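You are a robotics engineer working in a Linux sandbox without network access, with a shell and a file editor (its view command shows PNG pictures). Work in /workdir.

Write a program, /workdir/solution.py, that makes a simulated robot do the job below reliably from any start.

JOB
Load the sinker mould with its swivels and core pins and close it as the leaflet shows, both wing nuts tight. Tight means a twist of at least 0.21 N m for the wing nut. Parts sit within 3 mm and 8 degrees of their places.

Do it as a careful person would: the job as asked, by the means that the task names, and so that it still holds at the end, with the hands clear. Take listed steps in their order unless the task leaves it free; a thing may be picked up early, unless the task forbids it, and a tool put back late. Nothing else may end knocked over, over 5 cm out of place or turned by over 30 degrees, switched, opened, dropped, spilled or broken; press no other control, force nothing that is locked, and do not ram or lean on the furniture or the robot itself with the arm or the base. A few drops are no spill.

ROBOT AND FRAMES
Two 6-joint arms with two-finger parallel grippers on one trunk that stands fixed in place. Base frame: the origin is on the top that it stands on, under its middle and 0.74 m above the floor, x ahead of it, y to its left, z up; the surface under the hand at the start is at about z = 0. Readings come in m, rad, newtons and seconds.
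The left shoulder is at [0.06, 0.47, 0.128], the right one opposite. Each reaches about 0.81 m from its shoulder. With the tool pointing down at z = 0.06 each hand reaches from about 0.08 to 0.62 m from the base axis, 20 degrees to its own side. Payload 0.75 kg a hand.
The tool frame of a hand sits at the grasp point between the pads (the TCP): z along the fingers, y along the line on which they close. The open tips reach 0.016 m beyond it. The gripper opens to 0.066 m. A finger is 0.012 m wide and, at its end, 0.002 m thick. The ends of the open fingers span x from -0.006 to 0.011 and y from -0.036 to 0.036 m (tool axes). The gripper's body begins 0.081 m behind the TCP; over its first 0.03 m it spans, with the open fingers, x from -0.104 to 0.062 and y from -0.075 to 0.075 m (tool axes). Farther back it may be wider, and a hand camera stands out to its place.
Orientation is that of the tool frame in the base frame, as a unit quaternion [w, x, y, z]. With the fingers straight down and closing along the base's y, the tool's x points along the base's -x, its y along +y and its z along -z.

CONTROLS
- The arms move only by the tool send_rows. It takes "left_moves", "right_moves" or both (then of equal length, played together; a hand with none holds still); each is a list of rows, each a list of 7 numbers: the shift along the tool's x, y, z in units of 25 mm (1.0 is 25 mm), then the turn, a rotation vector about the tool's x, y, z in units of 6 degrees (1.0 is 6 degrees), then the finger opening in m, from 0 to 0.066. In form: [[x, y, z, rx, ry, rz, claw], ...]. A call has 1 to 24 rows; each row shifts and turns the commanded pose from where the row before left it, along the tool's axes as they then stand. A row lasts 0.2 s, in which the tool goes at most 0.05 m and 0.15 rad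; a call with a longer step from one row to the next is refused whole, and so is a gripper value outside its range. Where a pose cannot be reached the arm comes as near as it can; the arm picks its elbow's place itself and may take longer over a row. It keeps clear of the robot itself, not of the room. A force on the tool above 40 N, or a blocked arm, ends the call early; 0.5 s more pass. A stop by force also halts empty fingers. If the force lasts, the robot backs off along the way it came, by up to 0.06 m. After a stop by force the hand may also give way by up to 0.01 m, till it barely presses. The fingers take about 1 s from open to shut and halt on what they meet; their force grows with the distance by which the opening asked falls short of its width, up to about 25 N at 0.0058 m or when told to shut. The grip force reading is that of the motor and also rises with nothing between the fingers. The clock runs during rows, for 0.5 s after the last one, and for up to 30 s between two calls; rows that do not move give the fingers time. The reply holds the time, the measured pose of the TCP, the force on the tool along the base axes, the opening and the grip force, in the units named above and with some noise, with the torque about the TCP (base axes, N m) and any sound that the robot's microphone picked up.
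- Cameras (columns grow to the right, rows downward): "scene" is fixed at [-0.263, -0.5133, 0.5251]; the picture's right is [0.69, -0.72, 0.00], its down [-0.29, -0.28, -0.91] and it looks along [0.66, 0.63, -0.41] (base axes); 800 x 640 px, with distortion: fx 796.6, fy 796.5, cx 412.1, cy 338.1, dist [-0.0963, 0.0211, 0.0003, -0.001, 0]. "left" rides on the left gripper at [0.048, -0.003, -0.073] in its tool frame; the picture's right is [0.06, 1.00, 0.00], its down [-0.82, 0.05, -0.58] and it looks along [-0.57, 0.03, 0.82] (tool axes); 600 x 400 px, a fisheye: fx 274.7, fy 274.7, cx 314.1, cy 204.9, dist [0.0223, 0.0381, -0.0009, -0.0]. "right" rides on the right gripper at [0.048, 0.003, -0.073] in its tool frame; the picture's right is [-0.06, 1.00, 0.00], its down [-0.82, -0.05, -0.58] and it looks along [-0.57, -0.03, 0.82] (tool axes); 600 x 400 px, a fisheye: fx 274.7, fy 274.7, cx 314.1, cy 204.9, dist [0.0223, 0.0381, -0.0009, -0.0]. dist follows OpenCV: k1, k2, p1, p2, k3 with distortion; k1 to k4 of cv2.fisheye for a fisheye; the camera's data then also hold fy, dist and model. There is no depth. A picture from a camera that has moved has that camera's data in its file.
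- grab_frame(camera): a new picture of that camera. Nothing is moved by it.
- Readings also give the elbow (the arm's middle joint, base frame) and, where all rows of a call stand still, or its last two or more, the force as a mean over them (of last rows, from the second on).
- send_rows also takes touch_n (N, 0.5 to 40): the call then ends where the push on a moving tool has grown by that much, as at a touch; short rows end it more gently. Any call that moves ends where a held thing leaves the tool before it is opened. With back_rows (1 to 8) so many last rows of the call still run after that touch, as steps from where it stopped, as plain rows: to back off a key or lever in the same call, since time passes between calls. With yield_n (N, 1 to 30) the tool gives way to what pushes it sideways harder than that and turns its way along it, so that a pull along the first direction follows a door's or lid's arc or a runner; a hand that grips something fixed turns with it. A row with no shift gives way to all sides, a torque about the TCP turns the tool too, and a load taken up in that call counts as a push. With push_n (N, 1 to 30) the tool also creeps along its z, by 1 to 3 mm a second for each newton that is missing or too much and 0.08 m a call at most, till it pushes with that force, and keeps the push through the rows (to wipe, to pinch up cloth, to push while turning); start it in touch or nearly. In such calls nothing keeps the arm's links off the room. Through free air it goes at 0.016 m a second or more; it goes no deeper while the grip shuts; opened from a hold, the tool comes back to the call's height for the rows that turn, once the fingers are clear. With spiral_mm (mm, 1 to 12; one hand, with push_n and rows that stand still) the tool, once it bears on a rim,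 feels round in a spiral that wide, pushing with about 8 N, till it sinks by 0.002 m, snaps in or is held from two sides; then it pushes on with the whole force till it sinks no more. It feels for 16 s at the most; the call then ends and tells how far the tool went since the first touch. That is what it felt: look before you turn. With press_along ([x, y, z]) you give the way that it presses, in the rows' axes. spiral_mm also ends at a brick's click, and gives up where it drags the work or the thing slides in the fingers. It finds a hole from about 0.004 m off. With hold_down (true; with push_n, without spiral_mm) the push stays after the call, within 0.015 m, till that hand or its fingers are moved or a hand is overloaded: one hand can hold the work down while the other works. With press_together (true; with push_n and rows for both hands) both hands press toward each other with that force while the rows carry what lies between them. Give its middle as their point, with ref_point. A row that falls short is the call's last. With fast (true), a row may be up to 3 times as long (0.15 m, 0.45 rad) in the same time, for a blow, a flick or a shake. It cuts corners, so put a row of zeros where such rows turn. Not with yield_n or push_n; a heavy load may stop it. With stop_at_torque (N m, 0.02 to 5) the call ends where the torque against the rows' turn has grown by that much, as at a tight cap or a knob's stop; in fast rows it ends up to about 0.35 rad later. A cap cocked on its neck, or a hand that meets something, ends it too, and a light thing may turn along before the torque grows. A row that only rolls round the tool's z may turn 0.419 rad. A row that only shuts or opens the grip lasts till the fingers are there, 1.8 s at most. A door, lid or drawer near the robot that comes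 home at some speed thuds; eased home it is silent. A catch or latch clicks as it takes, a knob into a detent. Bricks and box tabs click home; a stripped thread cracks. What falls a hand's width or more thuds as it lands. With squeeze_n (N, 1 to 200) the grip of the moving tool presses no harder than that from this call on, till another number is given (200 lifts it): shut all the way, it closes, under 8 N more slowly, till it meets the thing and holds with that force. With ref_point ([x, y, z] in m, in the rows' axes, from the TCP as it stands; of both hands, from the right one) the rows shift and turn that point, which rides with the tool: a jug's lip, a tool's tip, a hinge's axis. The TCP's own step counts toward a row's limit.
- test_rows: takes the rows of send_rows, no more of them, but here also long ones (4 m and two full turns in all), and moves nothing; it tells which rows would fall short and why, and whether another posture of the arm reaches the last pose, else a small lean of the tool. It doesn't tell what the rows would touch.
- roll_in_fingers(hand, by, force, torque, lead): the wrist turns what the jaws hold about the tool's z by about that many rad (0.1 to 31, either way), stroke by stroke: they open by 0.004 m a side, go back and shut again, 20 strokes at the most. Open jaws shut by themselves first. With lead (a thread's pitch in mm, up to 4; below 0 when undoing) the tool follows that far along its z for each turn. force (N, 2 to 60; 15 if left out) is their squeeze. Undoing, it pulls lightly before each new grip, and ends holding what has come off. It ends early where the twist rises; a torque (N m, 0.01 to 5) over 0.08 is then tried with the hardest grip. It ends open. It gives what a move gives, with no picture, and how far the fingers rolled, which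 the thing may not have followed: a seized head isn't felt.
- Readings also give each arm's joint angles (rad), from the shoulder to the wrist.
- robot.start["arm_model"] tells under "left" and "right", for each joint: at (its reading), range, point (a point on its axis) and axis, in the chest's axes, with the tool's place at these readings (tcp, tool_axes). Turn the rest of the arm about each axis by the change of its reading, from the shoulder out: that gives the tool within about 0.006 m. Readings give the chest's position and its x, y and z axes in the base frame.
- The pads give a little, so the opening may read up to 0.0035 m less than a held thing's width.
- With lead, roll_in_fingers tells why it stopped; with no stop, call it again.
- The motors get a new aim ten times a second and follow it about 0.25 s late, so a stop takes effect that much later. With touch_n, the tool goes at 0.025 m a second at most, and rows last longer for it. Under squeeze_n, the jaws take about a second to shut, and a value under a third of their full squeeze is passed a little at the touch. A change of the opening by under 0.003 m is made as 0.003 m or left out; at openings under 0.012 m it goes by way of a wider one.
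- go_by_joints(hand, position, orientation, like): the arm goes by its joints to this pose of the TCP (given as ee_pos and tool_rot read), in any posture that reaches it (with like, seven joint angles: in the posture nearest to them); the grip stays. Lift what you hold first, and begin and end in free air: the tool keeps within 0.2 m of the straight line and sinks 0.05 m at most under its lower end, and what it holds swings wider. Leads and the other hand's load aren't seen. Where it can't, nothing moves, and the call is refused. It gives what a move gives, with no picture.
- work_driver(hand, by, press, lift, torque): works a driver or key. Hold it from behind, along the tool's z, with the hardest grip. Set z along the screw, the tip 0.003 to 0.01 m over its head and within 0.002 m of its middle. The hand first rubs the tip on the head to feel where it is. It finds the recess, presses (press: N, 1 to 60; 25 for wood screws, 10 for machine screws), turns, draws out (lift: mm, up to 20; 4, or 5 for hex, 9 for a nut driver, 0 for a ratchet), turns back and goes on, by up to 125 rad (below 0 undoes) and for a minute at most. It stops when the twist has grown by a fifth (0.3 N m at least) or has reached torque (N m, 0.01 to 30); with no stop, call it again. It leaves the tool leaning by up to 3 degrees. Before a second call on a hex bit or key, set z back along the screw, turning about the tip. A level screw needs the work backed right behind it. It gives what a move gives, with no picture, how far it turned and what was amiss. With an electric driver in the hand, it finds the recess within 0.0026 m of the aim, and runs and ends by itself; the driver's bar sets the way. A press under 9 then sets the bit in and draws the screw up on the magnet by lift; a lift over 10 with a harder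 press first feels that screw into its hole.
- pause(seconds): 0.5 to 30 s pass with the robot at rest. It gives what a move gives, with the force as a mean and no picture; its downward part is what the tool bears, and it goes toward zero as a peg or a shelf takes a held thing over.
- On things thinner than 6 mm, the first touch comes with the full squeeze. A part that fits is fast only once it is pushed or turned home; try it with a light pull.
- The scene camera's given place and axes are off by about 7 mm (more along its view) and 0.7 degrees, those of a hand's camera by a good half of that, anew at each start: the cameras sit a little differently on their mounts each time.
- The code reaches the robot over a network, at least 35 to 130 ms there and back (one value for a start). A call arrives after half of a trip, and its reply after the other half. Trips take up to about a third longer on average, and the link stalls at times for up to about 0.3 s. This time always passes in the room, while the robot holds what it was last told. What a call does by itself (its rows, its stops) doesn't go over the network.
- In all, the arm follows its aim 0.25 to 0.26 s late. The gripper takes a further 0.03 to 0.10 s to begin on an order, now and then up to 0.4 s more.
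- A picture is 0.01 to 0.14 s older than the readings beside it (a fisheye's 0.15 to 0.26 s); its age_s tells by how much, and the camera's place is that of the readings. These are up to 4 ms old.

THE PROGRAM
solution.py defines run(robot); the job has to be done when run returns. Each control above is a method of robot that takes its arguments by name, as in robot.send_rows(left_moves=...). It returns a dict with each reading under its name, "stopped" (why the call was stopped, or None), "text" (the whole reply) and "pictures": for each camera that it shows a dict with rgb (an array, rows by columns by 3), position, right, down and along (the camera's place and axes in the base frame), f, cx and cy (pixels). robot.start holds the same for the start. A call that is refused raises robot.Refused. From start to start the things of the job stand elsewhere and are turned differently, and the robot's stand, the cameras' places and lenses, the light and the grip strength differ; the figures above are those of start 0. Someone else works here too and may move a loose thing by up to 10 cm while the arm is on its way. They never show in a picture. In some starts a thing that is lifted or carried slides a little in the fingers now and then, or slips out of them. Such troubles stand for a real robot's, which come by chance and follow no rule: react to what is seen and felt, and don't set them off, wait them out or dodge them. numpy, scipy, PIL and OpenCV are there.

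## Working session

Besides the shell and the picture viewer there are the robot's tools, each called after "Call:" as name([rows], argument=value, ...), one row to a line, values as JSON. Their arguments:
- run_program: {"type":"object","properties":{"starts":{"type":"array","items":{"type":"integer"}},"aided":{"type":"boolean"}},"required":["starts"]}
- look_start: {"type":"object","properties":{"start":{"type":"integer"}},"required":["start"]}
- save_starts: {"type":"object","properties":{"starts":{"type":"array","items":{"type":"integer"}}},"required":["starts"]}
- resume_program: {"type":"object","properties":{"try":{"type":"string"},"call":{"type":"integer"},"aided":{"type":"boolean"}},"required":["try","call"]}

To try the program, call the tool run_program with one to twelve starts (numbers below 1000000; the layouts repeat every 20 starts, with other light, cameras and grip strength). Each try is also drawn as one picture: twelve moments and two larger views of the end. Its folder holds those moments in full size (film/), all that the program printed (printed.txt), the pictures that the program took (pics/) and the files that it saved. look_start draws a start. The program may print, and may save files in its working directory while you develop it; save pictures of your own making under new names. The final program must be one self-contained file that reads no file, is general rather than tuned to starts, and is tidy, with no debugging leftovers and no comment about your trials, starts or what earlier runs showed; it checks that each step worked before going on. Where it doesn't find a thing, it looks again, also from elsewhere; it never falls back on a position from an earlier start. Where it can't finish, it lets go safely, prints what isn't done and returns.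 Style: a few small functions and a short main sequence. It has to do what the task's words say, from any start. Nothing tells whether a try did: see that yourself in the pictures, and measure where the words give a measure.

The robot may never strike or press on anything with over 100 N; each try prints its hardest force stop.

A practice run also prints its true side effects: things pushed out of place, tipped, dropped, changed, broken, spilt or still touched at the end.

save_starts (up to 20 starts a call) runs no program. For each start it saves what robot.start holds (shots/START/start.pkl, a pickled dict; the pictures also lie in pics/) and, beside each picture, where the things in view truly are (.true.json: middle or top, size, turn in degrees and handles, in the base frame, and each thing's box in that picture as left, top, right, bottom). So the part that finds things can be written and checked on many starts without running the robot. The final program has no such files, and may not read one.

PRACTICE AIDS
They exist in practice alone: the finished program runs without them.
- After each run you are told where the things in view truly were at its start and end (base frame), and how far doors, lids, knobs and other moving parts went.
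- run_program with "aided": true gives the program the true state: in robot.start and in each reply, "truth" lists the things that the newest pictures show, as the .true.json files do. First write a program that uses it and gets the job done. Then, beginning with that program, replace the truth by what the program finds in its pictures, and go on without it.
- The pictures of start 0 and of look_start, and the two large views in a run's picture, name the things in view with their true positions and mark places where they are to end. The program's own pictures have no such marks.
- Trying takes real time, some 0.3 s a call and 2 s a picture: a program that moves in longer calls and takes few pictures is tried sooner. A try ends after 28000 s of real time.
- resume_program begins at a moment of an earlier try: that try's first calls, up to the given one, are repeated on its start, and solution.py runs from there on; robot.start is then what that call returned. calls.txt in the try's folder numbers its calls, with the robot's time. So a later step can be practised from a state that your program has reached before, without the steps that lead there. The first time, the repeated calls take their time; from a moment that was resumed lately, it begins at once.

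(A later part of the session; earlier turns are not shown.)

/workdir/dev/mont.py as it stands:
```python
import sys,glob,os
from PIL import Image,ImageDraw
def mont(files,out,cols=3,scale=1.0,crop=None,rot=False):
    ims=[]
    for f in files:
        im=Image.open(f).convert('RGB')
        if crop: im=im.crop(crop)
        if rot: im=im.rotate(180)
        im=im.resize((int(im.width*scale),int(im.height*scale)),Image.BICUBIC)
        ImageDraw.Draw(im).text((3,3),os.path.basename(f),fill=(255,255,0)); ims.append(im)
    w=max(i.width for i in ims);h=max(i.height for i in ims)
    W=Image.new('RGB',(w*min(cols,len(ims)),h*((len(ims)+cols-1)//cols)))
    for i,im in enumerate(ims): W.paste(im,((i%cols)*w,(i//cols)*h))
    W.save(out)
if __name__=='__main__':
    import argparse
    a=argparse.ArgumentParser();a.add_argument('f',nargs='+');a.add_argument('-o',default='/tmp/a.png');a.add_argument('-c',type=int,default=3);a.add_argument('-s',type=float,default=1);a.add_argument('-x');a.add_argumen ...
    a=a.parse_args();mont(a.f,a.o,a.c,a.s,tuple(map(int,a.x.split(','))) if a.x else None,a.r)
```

View /workdir/runs/053_start365/film.png

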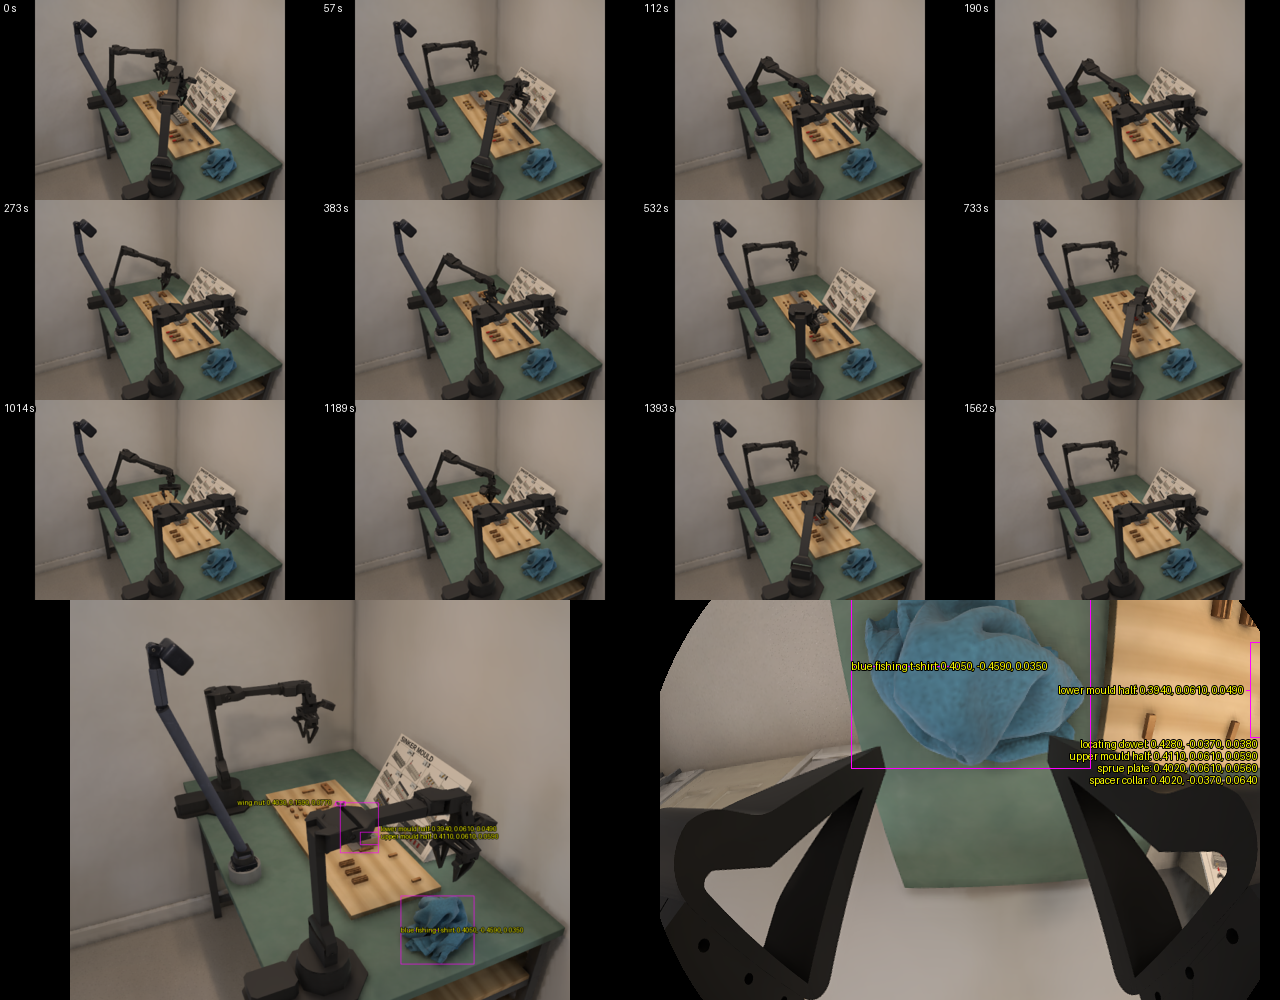

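```bash
cd /workdir; A=runs/053_start365/pics; B=runs/053_start377/pics; C=runs/053_start388/pics; python3 dev/mont.py $A/867_left.png $A/1036_right.png $A/1038_right.png $A/906_right.png -r -c 2 -s 1.1 -o /tmp/a.png; python3 dev/mont.py $(for n in 587 590 602 604 606 622 625 640 657 660 663 686 692 696 703 708; do echo $B/${n}_right.png; done) -r -c 4 -s 0.6 -o /tmp/b.png; ls $C | grep png | sort -n | sed -n '120,300p' | tr '\n' ' '
```

```text
575_left.png 577_left.png 579_left.png 582_left.png 595_left.png 597_left.png 599_left.png 608_left.png 610_left.png 612_left.png 624_left.png 650_left.png 652_left.png 655_right.png 658_right.png 671_right.png 673_right.png 675_right.png 697_right.png 709_right.png 711_right.png 713_right.png 716_right.png 727_right.png 729_right.png 731_right.png 740_right.png 742_right.png 746_left.png 749_left.png 768_left.png 770_left.png 772_left.png 774_left.png 776_left.png 778_left.png 780_left.png 784_left.png 796_left.png 798_left.png 800_left.png 823_left.png 825_left.png 828_right.png 832_right.png 851_right.png 854_right.png 856_right.png 884_right.png 886_right.png 888_right.png 891_right.png 904_right.png 906_right.png 908_right.png 910_right.png 912_right.png 914_right.png 917_right.png 920_right.png 932_right.png 934_right.png 937_right.png 939_right.png 941_right.png 952_right.png 954_right.png 959_left.png 962_left.png 975_left.png 977_left.png 979_left.png 991_left.png 993_left.png 995_left.png 998_left.png 1010_left.png 1014_left.png 1016_left.png 1024_left.png 1026_left.png 1028_left.png 1031_left.png 1044_left.png 1047_left.png 1049_left.png 1061_left.png 1064_left.png 1066_left.png 1069_left.png 1210_left.png 1212_left.png 1215_right.png 1218_right.png 1239_right.png 1242_right.png 1244_right.png 1255_right.png 1257_right.png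 1260_right.png 1263_right.png 1276_right.png 1279_right.png 1281_right.png 1291_right.png 1294_right.png 1296_right.png 1298_right.png 1412_right.png 1414_right.png 
```

View /tmp/a.png

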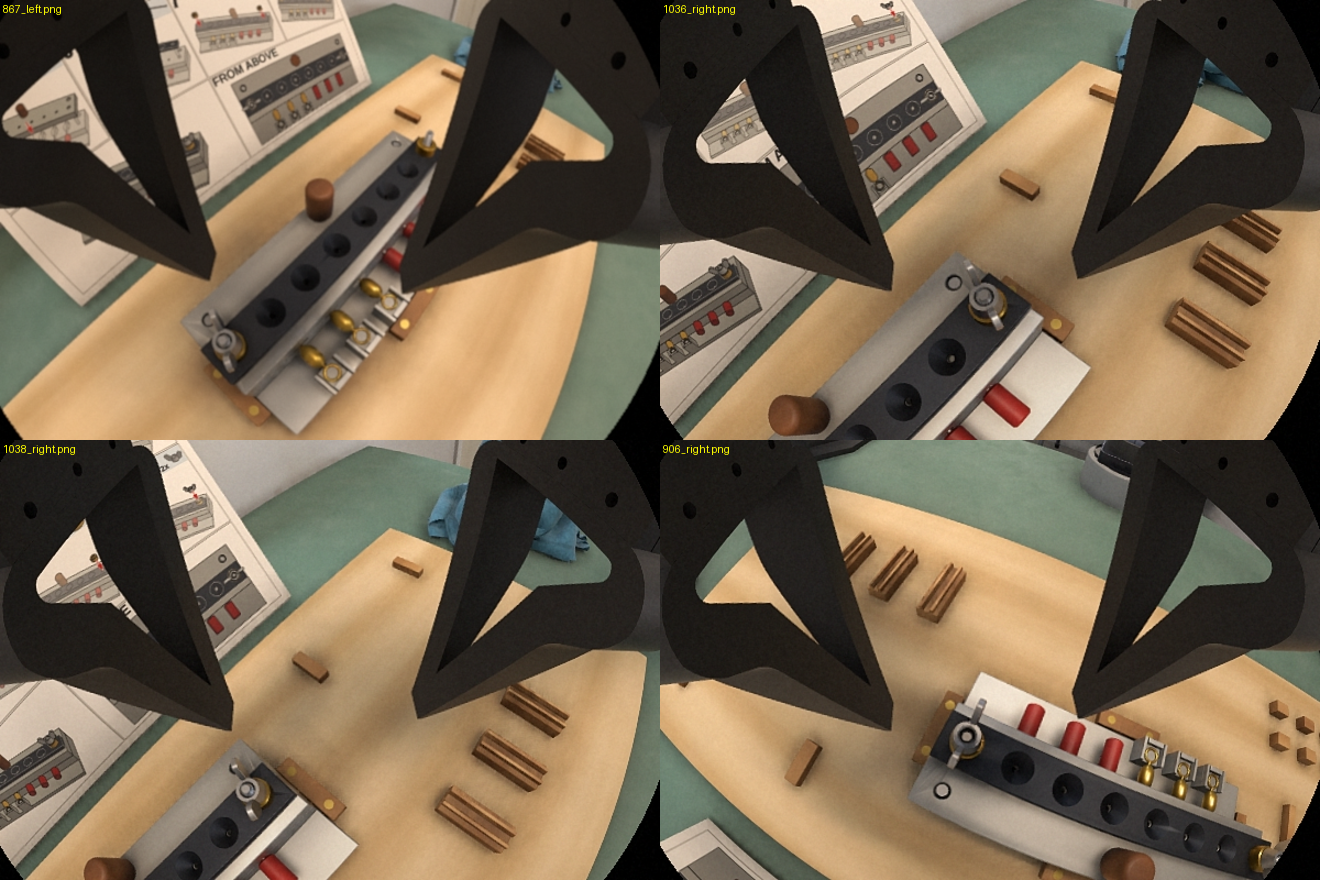

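View /tmp/b.png

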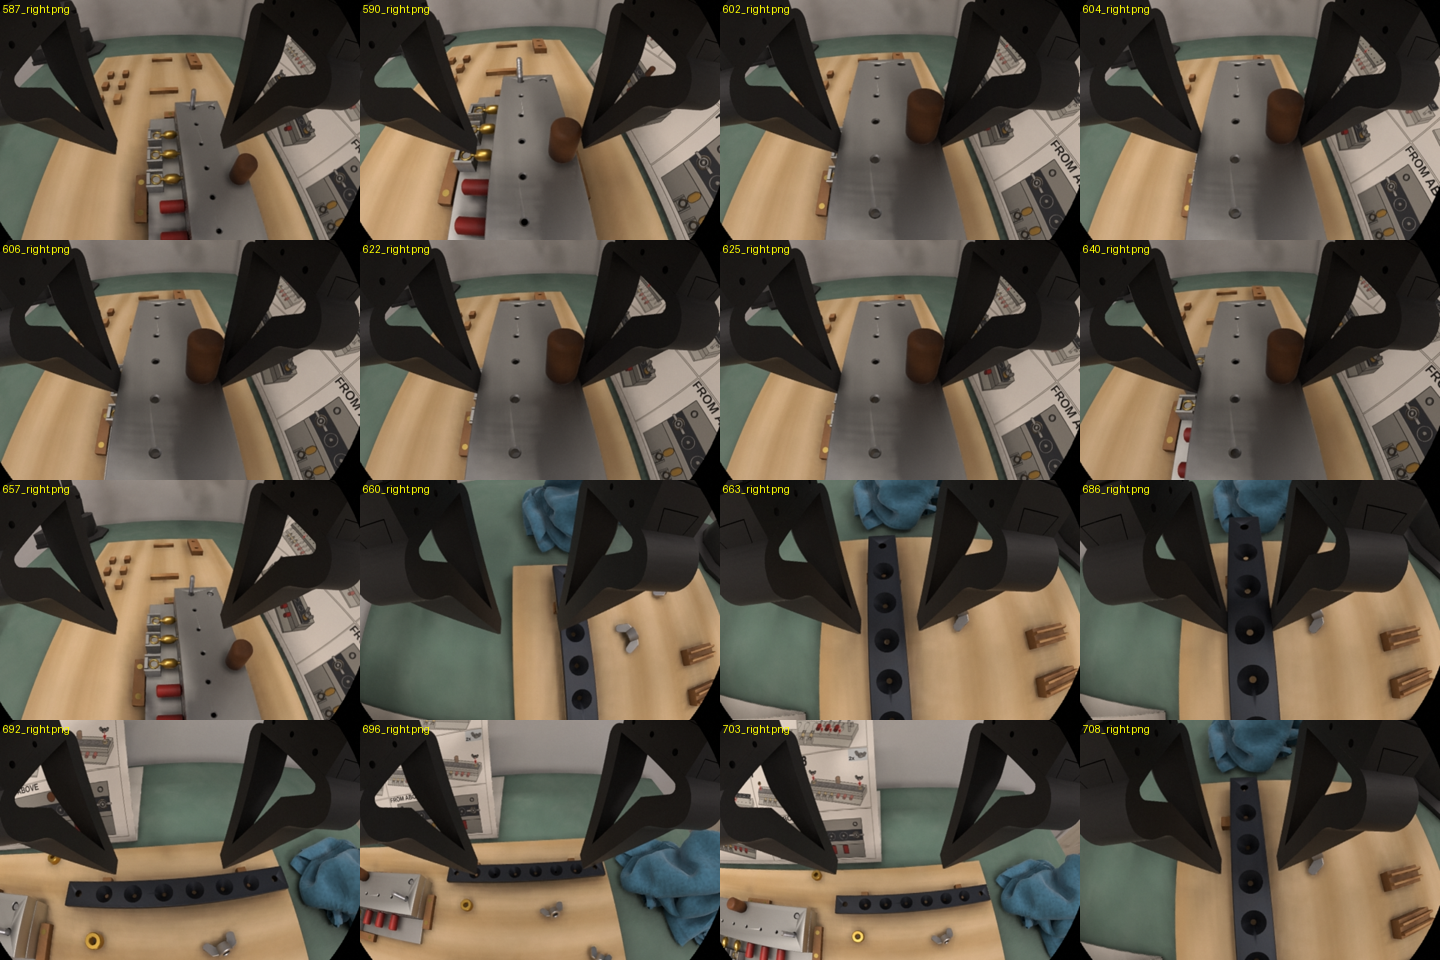

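```bash
cd /workdir; C=runs/053_start388/pics; python3 dev/mont.py $C/746_left.png $C/749_left.png $C/768_left.png $C/780_left.png $C/888_right.png $C/891_right.png $C/904_right.png $C/906_right.png $C/917_right.png $C/920_right.png $C/932_right.png $C/934_right.png -r -c 4 -s 0.6 -o /tmp/a.png; md5sum solution.py runs/05[23]_start*/solution.py | awk '{print $1}' | uniq -c; grep -n "#" solution.py | cut -c1-170; grep -n -E "open\(|print\(|import |truth|pickle|\.save|imwrite|time\.sleep" solution.py
```

```text
     13 f000a2f381fcb45d432823dfb89c16d3
19:# ------------------------------------------------------------------ geometry
20:# Lengths are in mm and poses are 4 x 4 matrices throughout.
89:        self.axis = axis        # about which it looks the same all round, if it does
181:# -------------------------------------------------------------------- shapes
182:# The board's frame has its origin on the table under the board's middle, x away from the robot.
183:# The lower half sits in its stops and shares that frame; the other parts have their own.
310:# --------------------------------------------------------------------- parts
341:    width: float                # between the pads
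342:    grasps: list                # tool poses in the part's frame
343:    slant: float = 38.0         # how far from level the line between the pads may be
351:    alike: list                 # motions that leave the part looking the same
352:    rests: list                 # its poses on a level surface through the origin, the usual one first
353:    entry: float                # how far above its goal it can first meet the mould
355:    play: tuple = (3.5, 6)      # by how many mm and degrees it may seem off its goal
357:    lean: float = 90.0          # how far the hand may lean at the goal
358:    setdowns: list = None       # pairs of a pose to let go of it in and the rest that it then takes
359:    propped: tuple = ()         # how it may lean on an edge
360:    repeats: tuple = ()         # shifts along it after which much of it looks the same
361:    bite: float = 3.0           # how far past its middle the fingertips may reach in a makeshift grasp
362:    keeps_ends: bool = False    # whether it stays the way round that it lies, though its ends look alike
381:    pose: np.ndarray            # None while its place is not known
441:# -------------------------------------------------------------------- vision
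620:# ------------------------------------------------------------------- terrain
680:# ---------------------------------------------------------------- kinematics
681:# Joints: waist, shoulder, elbow, forearm roll, wrist pitch, wrist roll. Poses are taken from the shoulder.
741:# --------------------------------------------------------------- calibration
765:    SHOVE = np.r_[10, 10, 0, 0, 0, 0.025, np.zeros(6)]      # by how much the board may have been pushed
844:# ----------------------------------------------------------------------- arm
848:SAG = np.array([0, 3.1, 2.3, 6, 6, 0]) / 1000       # rad that each joint gives to one N m
849:DRAG = np.array([3.5, 1.6, 7, 0, 0, 2]) / 1000      # rad that it trails its aim by; the shoulder, to one N m
1024:# ------------------------------------------------------------------ planning
1143:# ---------------------------------------------------------------------- cell
1155:        self.leaflet = [shift(y=-90), shift(y=90)]      # where it may stand
1156:        self.extent = 440                               # how far to each side the table is taken to be free
1259:# ------------------------------------------------------------- finding parts
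1261:SEEN = 0.4          # the share of a part's edges that shows it to be there
1262:RECOGNISED = 0.48   # the like for a part whose place is not known
1263:GLIMPSED = 0.27     # the like for a part that has been felt to go in
1520:# --------------------------------------------------------------------- moves
1717:# ----------------------------------------------------------------- wing nuts
1718:# The fingers close on a nut's hub between its wings, turn it by half a turn, and open wide to go back.
1721:HUB = np.array([PAD_X, 0, TIP_Z - 5])       # the point of the tool that stays on the stud's axis
1722:PRESS = 6.0                                 # how far down the hand aims, so that it does not ride up the hub's taper
1723:STROKE_END, LAST_ROLL = 1.9, 2.85           # of the wrist, in rad
1724:ROLL_PLAY = 0.04                            # what the wrist loses of a roll when it turns back
1725:TIGHT = 0.39                                # N m beyond the wrist's own friction
1818:# ----------------------------------------------------------------------- job
8:from contextlib import suppress
9:from copy import copy
10:from dataclasses import dataclass
11:from functools import cached_property, lru_cache
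12:from itertools import product
14:import cv2
15:import numpy as np
16:from scipy.spatial import ConvexHull
17:from scipy.spatial.transform import Rotation
1841:            print(f"Trying again: {trouble}.")
1881:        print("The mould is loaded and closed, and both wing nuts are tight.")
1883:        print(f"Stopped: {reason}. Not done:", ", ".join(part.kind.name for part in cell.parts if not part.fitted))
```

View /tmp/a.png

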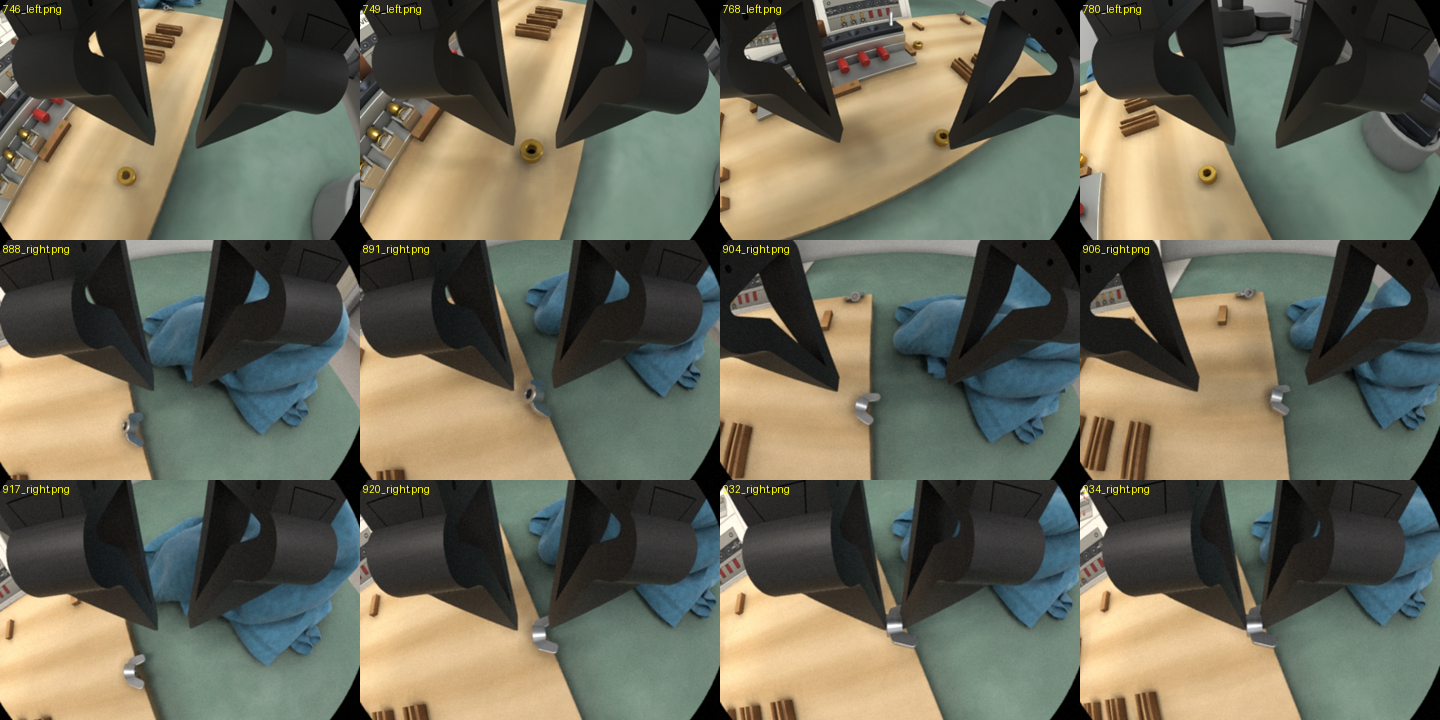

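```bash
cd /workdir; grep -n '"""' solution.py | cut -c1-165 | head -190
```

```text
1:"""Loads the sinker mould, closes it and tightens its wing nuts.
7:"""
45:    """The pose that shifts by v[:3] and turns by the rotation vector v[3:]."""
72:    """How far two poses are apart, in mm and in degrees."""
78:    """Two unit vectors that make a right-handed frame with axis."""
84:    """A rigid thing: convex solids that hide what is behind them, and the edges it shows."""
137:        """A convex solid of revolution; profile lists (place along the axis, radius)."""
151:        """Points and tangents of the sharp edges and of the round outlines seen from eye."""
166:        """Which points are hidden from eye by this shape, grown by margin."""
193:    """The stops and rests that are fixed on the board."""
214:    """The leaflet that stands like a tent behind the board, with some room at its ends."""
220:    """The room left to whatever lies beyond an end of the board."""
241:    """Origin: on its underside, midway between the stud holes."""
251:    """Origin: in the middle of its underside."""
265:    """Origin: in its middle, with x through both rings and z square to them."""
273:    """Origin: in the middle of the handle, with x toward the rod's end."""
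279:    """Origin: in the middle of its foot, with x along the wings."""
293:    """One finger in the tool's frame, at an opening of zero."""
317:    """The tool pose that has point between its pads, depth mm back from their tips."""
322:    """Grasps at point from above, pitched about the closing line and rolled about the line across it."""
366:        """The ways in which it may lie, turned every way; a long part in finer steps."""
372:        """How far two of its poses are apart, in mm and in degrees."""
388:    """A nut is held by its wing tips. One that lies is turned up so far that it falls on its foot when let go.
391:    """
429:    """The parts in the leaflet's order, at their places on the board, each with its goal."""
447:    """One camera picture with its lens, prepared for finding edges."""
467:        """Pixels of points that are given in the camera's own frame."""
482:        """Directions, in the frame that the camera is placed in, of the rays through pixels."""
490:        """The pixels that the (shape, pose) pairs in things take up."""
501:        """Notes what rides with the camera and blocks its view."""
507:        """Gradients along columns and rows of the brightness and of two colour channels."""
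513:        """How clearly an edge with these normals runs through these pixels, from 0 to 1."""
532:    """Edge points and tangents of the (shape, pose) pairs in things that show within mask, past the others."""
552:    """Pixels and unit normals of edge points that are given in the camera's frame."""
559:    """Mean contrast under the edge points for each of several motions of them."""
569:    """For each edge point the offset along its normal to the likeliest edge, and its contrast."""
583:    """Normal equations for the twist, taken in frame, that lays the points on the picture's edges.
586:    """
603:    """Refines the pose of a thing on its edges.
608:    """
623:    """A height map of the table, one cell to the mm, and copies of it grown by several margins."""
651:        """The height under each point; worn takes 2 mm off the sides of all that stands up."""
655:        """Whether nothing stands on the board under or near these points."""
660:        """How deep the points reach into the margins of these levels, at worst, for each set of points."""
666:    """Points on the hand's outside in the tool's frame, and the level of margin that each needs."""
693:    """The elbow, the wrist and the tool's pose for one or many sets of joint angles."""
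710:    """Joint angles for one or many tool poses; beyond reach they give the elbow just past its limit."""
724:    """How far, in rad, the joint that is nearest to its limit stays from it."""
729:    """What gravity does to each joint (N m), with a load in N at the fingers."""
748:    """Where the camera sits on the hand, from the edges of the fingers at several openings."""
762:    """A Kalman filter for where an arm stands in the board's frame and what its joint readings lack."""
777:        """The camera's twist, in its own frame, for a change in each entry of the state."""
785:        """Changes of the state that are worth refining: the best of a grid over its doubt."""
822:        """The share of edges that the best fit explains, its change of state and its information."""
828:        """Places the picture's camera by the things that it shows, and learns from that."""
853:    """A step did not work out as planned."""
857:    """The job cannot go on."""
861:    """Drives one arm in the board's frame, making up for its joints' sag and offsets."""
896:        """How hard the hand bears down, in N; the joints' friction makes up to 4 N of it."""
901:        """How hard the wrist rolls on, in N m, its friction included."""
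911:        """Sets the motors' aim afresh, to where the arm is."""
919:        """Plays joint aims, a row for each; tells whether they ran to their end."""
940:        """Rolls the wrist about the line between the pads' middles, aiming lead mm along it; tells whether it got there."""
946:        """Runs along straight lines in joint space through corners, easing in and out."""
958:        """Goes to tool along a straight line, each joint leaning on its friction."""
969:        """The way from where a point of the tool is to where it would be at tool."""
973:        """Plays the present aim with each of these twists, taken about a point of the tool in the board's axes."""
979:        """Lowers a point of the tool to its place at tool, steering on the way; tells whether nothing held it up."""
994:        """Brings a point of the tool down to within so many mm of its place at tool, backing off to try again."""
1007:        """Circles and twists a little, farther sideways since the arm is softer that way."""
1027:    """How awkward each of these tool poses is.
1030:    """
1050:    """The easiest way of a part to its goal, by way of free spots on the board if that helps."""
1071:        """The strain for each pose, each way that the part looks alike there, and each grasp."""
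1089:        """For each arm and grasp, the strain that is still to come once the part is in the hand."""
1093:        """The arm, the like pose, the grasp and its width to begin with from start."""
1103:        """The like for a part that lies awkwardly: whatever grasp across its middle there is room for, to lay it out."""
1121:        """Where to let go of the part as the hand now holds it, where it will then lie, and whether that is its goal."""
1131:        """A pose just over the bare board, as like a rest as may be, for a part that the hand cannot turn to one."""
1150:    """The two arms and what is known of the things on the table."""
1160:        """The (shape, pose) pairs of all that stands on the board."""
1170:        """What a part can lie on."""
1174:        """What the hands keep clear of."""
1178:        """A picture from the hand's camera, placed in the board's frame."""
1188:        """Pictures of a place, taken with the fingertips so far from it, each from another side."""
1203:        """The share of edges and the gauge that suit a picture best, for a board that lies ahead within some width."""
1214:        """Finds where the camera sits on the hand and where the board lies, from elsewhere and more widely if need be."""
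1234:        """Gets the other arm out of this one's way."""
1240:        """Takes the hand to tool, over whatever is in the way, and sets the fingers as it goes."""
1267:    """Refines a pose T in pictures; sigma is its doubt along and about the axes of frame."""
1281:    """The share of the shape's edges that the pictures show when it is left at T."""
1286:    """How well the shape suits the pictures after each of several small motions from T."""
1298:    """The pose on a grid around T that suits the pictures best; spans are mm along and degrees about frame's axes."""
1308:    """T, made exact if the part seems to rest on a level surface in one of its usual ways."""
1320:    """Poses to look for a part round, how far to scan from them, its doubt after that, and the share that shows it."""
1333:    """Refines the pose of a part that lies about where it is thought to; gives the share of edges to spare."""
1344:    """Where the part sits in the fingers, and the share of edges that agree, if it has slid or if it has not."""
1354:    """Whether the pictures show the held part clearly better elsewhere in the fingers than where it was."""
1361:    """For each pixel, how much the edges round it run all ways without a known thing to explain them."""
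1371:    """The places where the pictures show something unknown, the plainest first."""
1387:    """A copy of the picture in which the edges of known things count for nothing."""
1396:    """The best share of edges and pose that the rough guesses lead to; a heavy part is taken to lie about level."""
1406:    """The share of edges and the pose with which a part of this kind near place suits the pictures best."""
1430:    """The two nearest of the pictures that show a place."""
1436:    """Whether no known part lies within so many mm of this place."""
1442:    """The share of edges, the pose and the one of the missing parts that suit the pictures of a place best."""
1451:    """Takes a closer look at a place, and gives what lies there to one of the missing parts, if it is one."""
1476:    """Looks down from the stations and follows up what shows there as parts at rest; if thorough, then as lying anyhow."""
1495:    """Looks all over the table for the parts whose places are not known, again and from elsewhere if need be."""
1502:    """Looks for a part where it was last seen; the less plainly it shows there, the farther round it looks too."""
1526:    """A pose back from tool and to one side, for a second view of what lies there."""
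1532:    """A pose near the hand's in which the held part shows against the bare board."""
1549:    """Lifts a gripped part clear of where it lies, but leaves it if it does not come."""
1594:    """The point of the tool that lies under the held part's origin, level with its underside, when it is at goal."""
1600:    """Whether the held part is down over its studs; one that is held up has slid or turned in the fingers."""
1609:    """Lowers the held part to goal, which it can first meet entry mm higher; tells whether it went in."""
1636:    """Brings the held part to goal, trying a little to each side if it is held up."""
1653:    """Draws the open hand back from a part and finds it from two sides."""
1667:    """Opens the fingers and looks where the part has come to lie."""
1683:    """Takes a part one stage nearer to its goal."""
1693:    """Where a part that slips out at T comes down: back where it was taken from, if that lies below."""
1701:    """Gets the working hand free and empty after a trouble."""
1729:    """The arm that turns a nut best, and its tool pose with the fingers a little short of midway between the wings."""
1747:    """The twist that the wrist gives, provided that the fingers stand as far apart as they should."""
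1754:    """Rolls the wrist on a little and gives the twist that this takes."""
1760:    """Turns the nut on by half a turn; tells whether it came tight on the way."""
1775:    """Brings the open fingers to their place round the stud, whatever the wrist's roll."""
1787:    """Turns a nut till it is tight; the first so many strokes only push its wings, so that it finds its thread."""
1802:    """Runs a nut down its stud till it is tight, and looks that it is down on its collar."""
1821:    """Gets one part into its place, making good what goes wrong on the way."""
1846:    """Looks once more at the parts that the upper half will hide, and puts back any that has shifted."""
1860:    """Gets both hands empty and away from the mould."""
```

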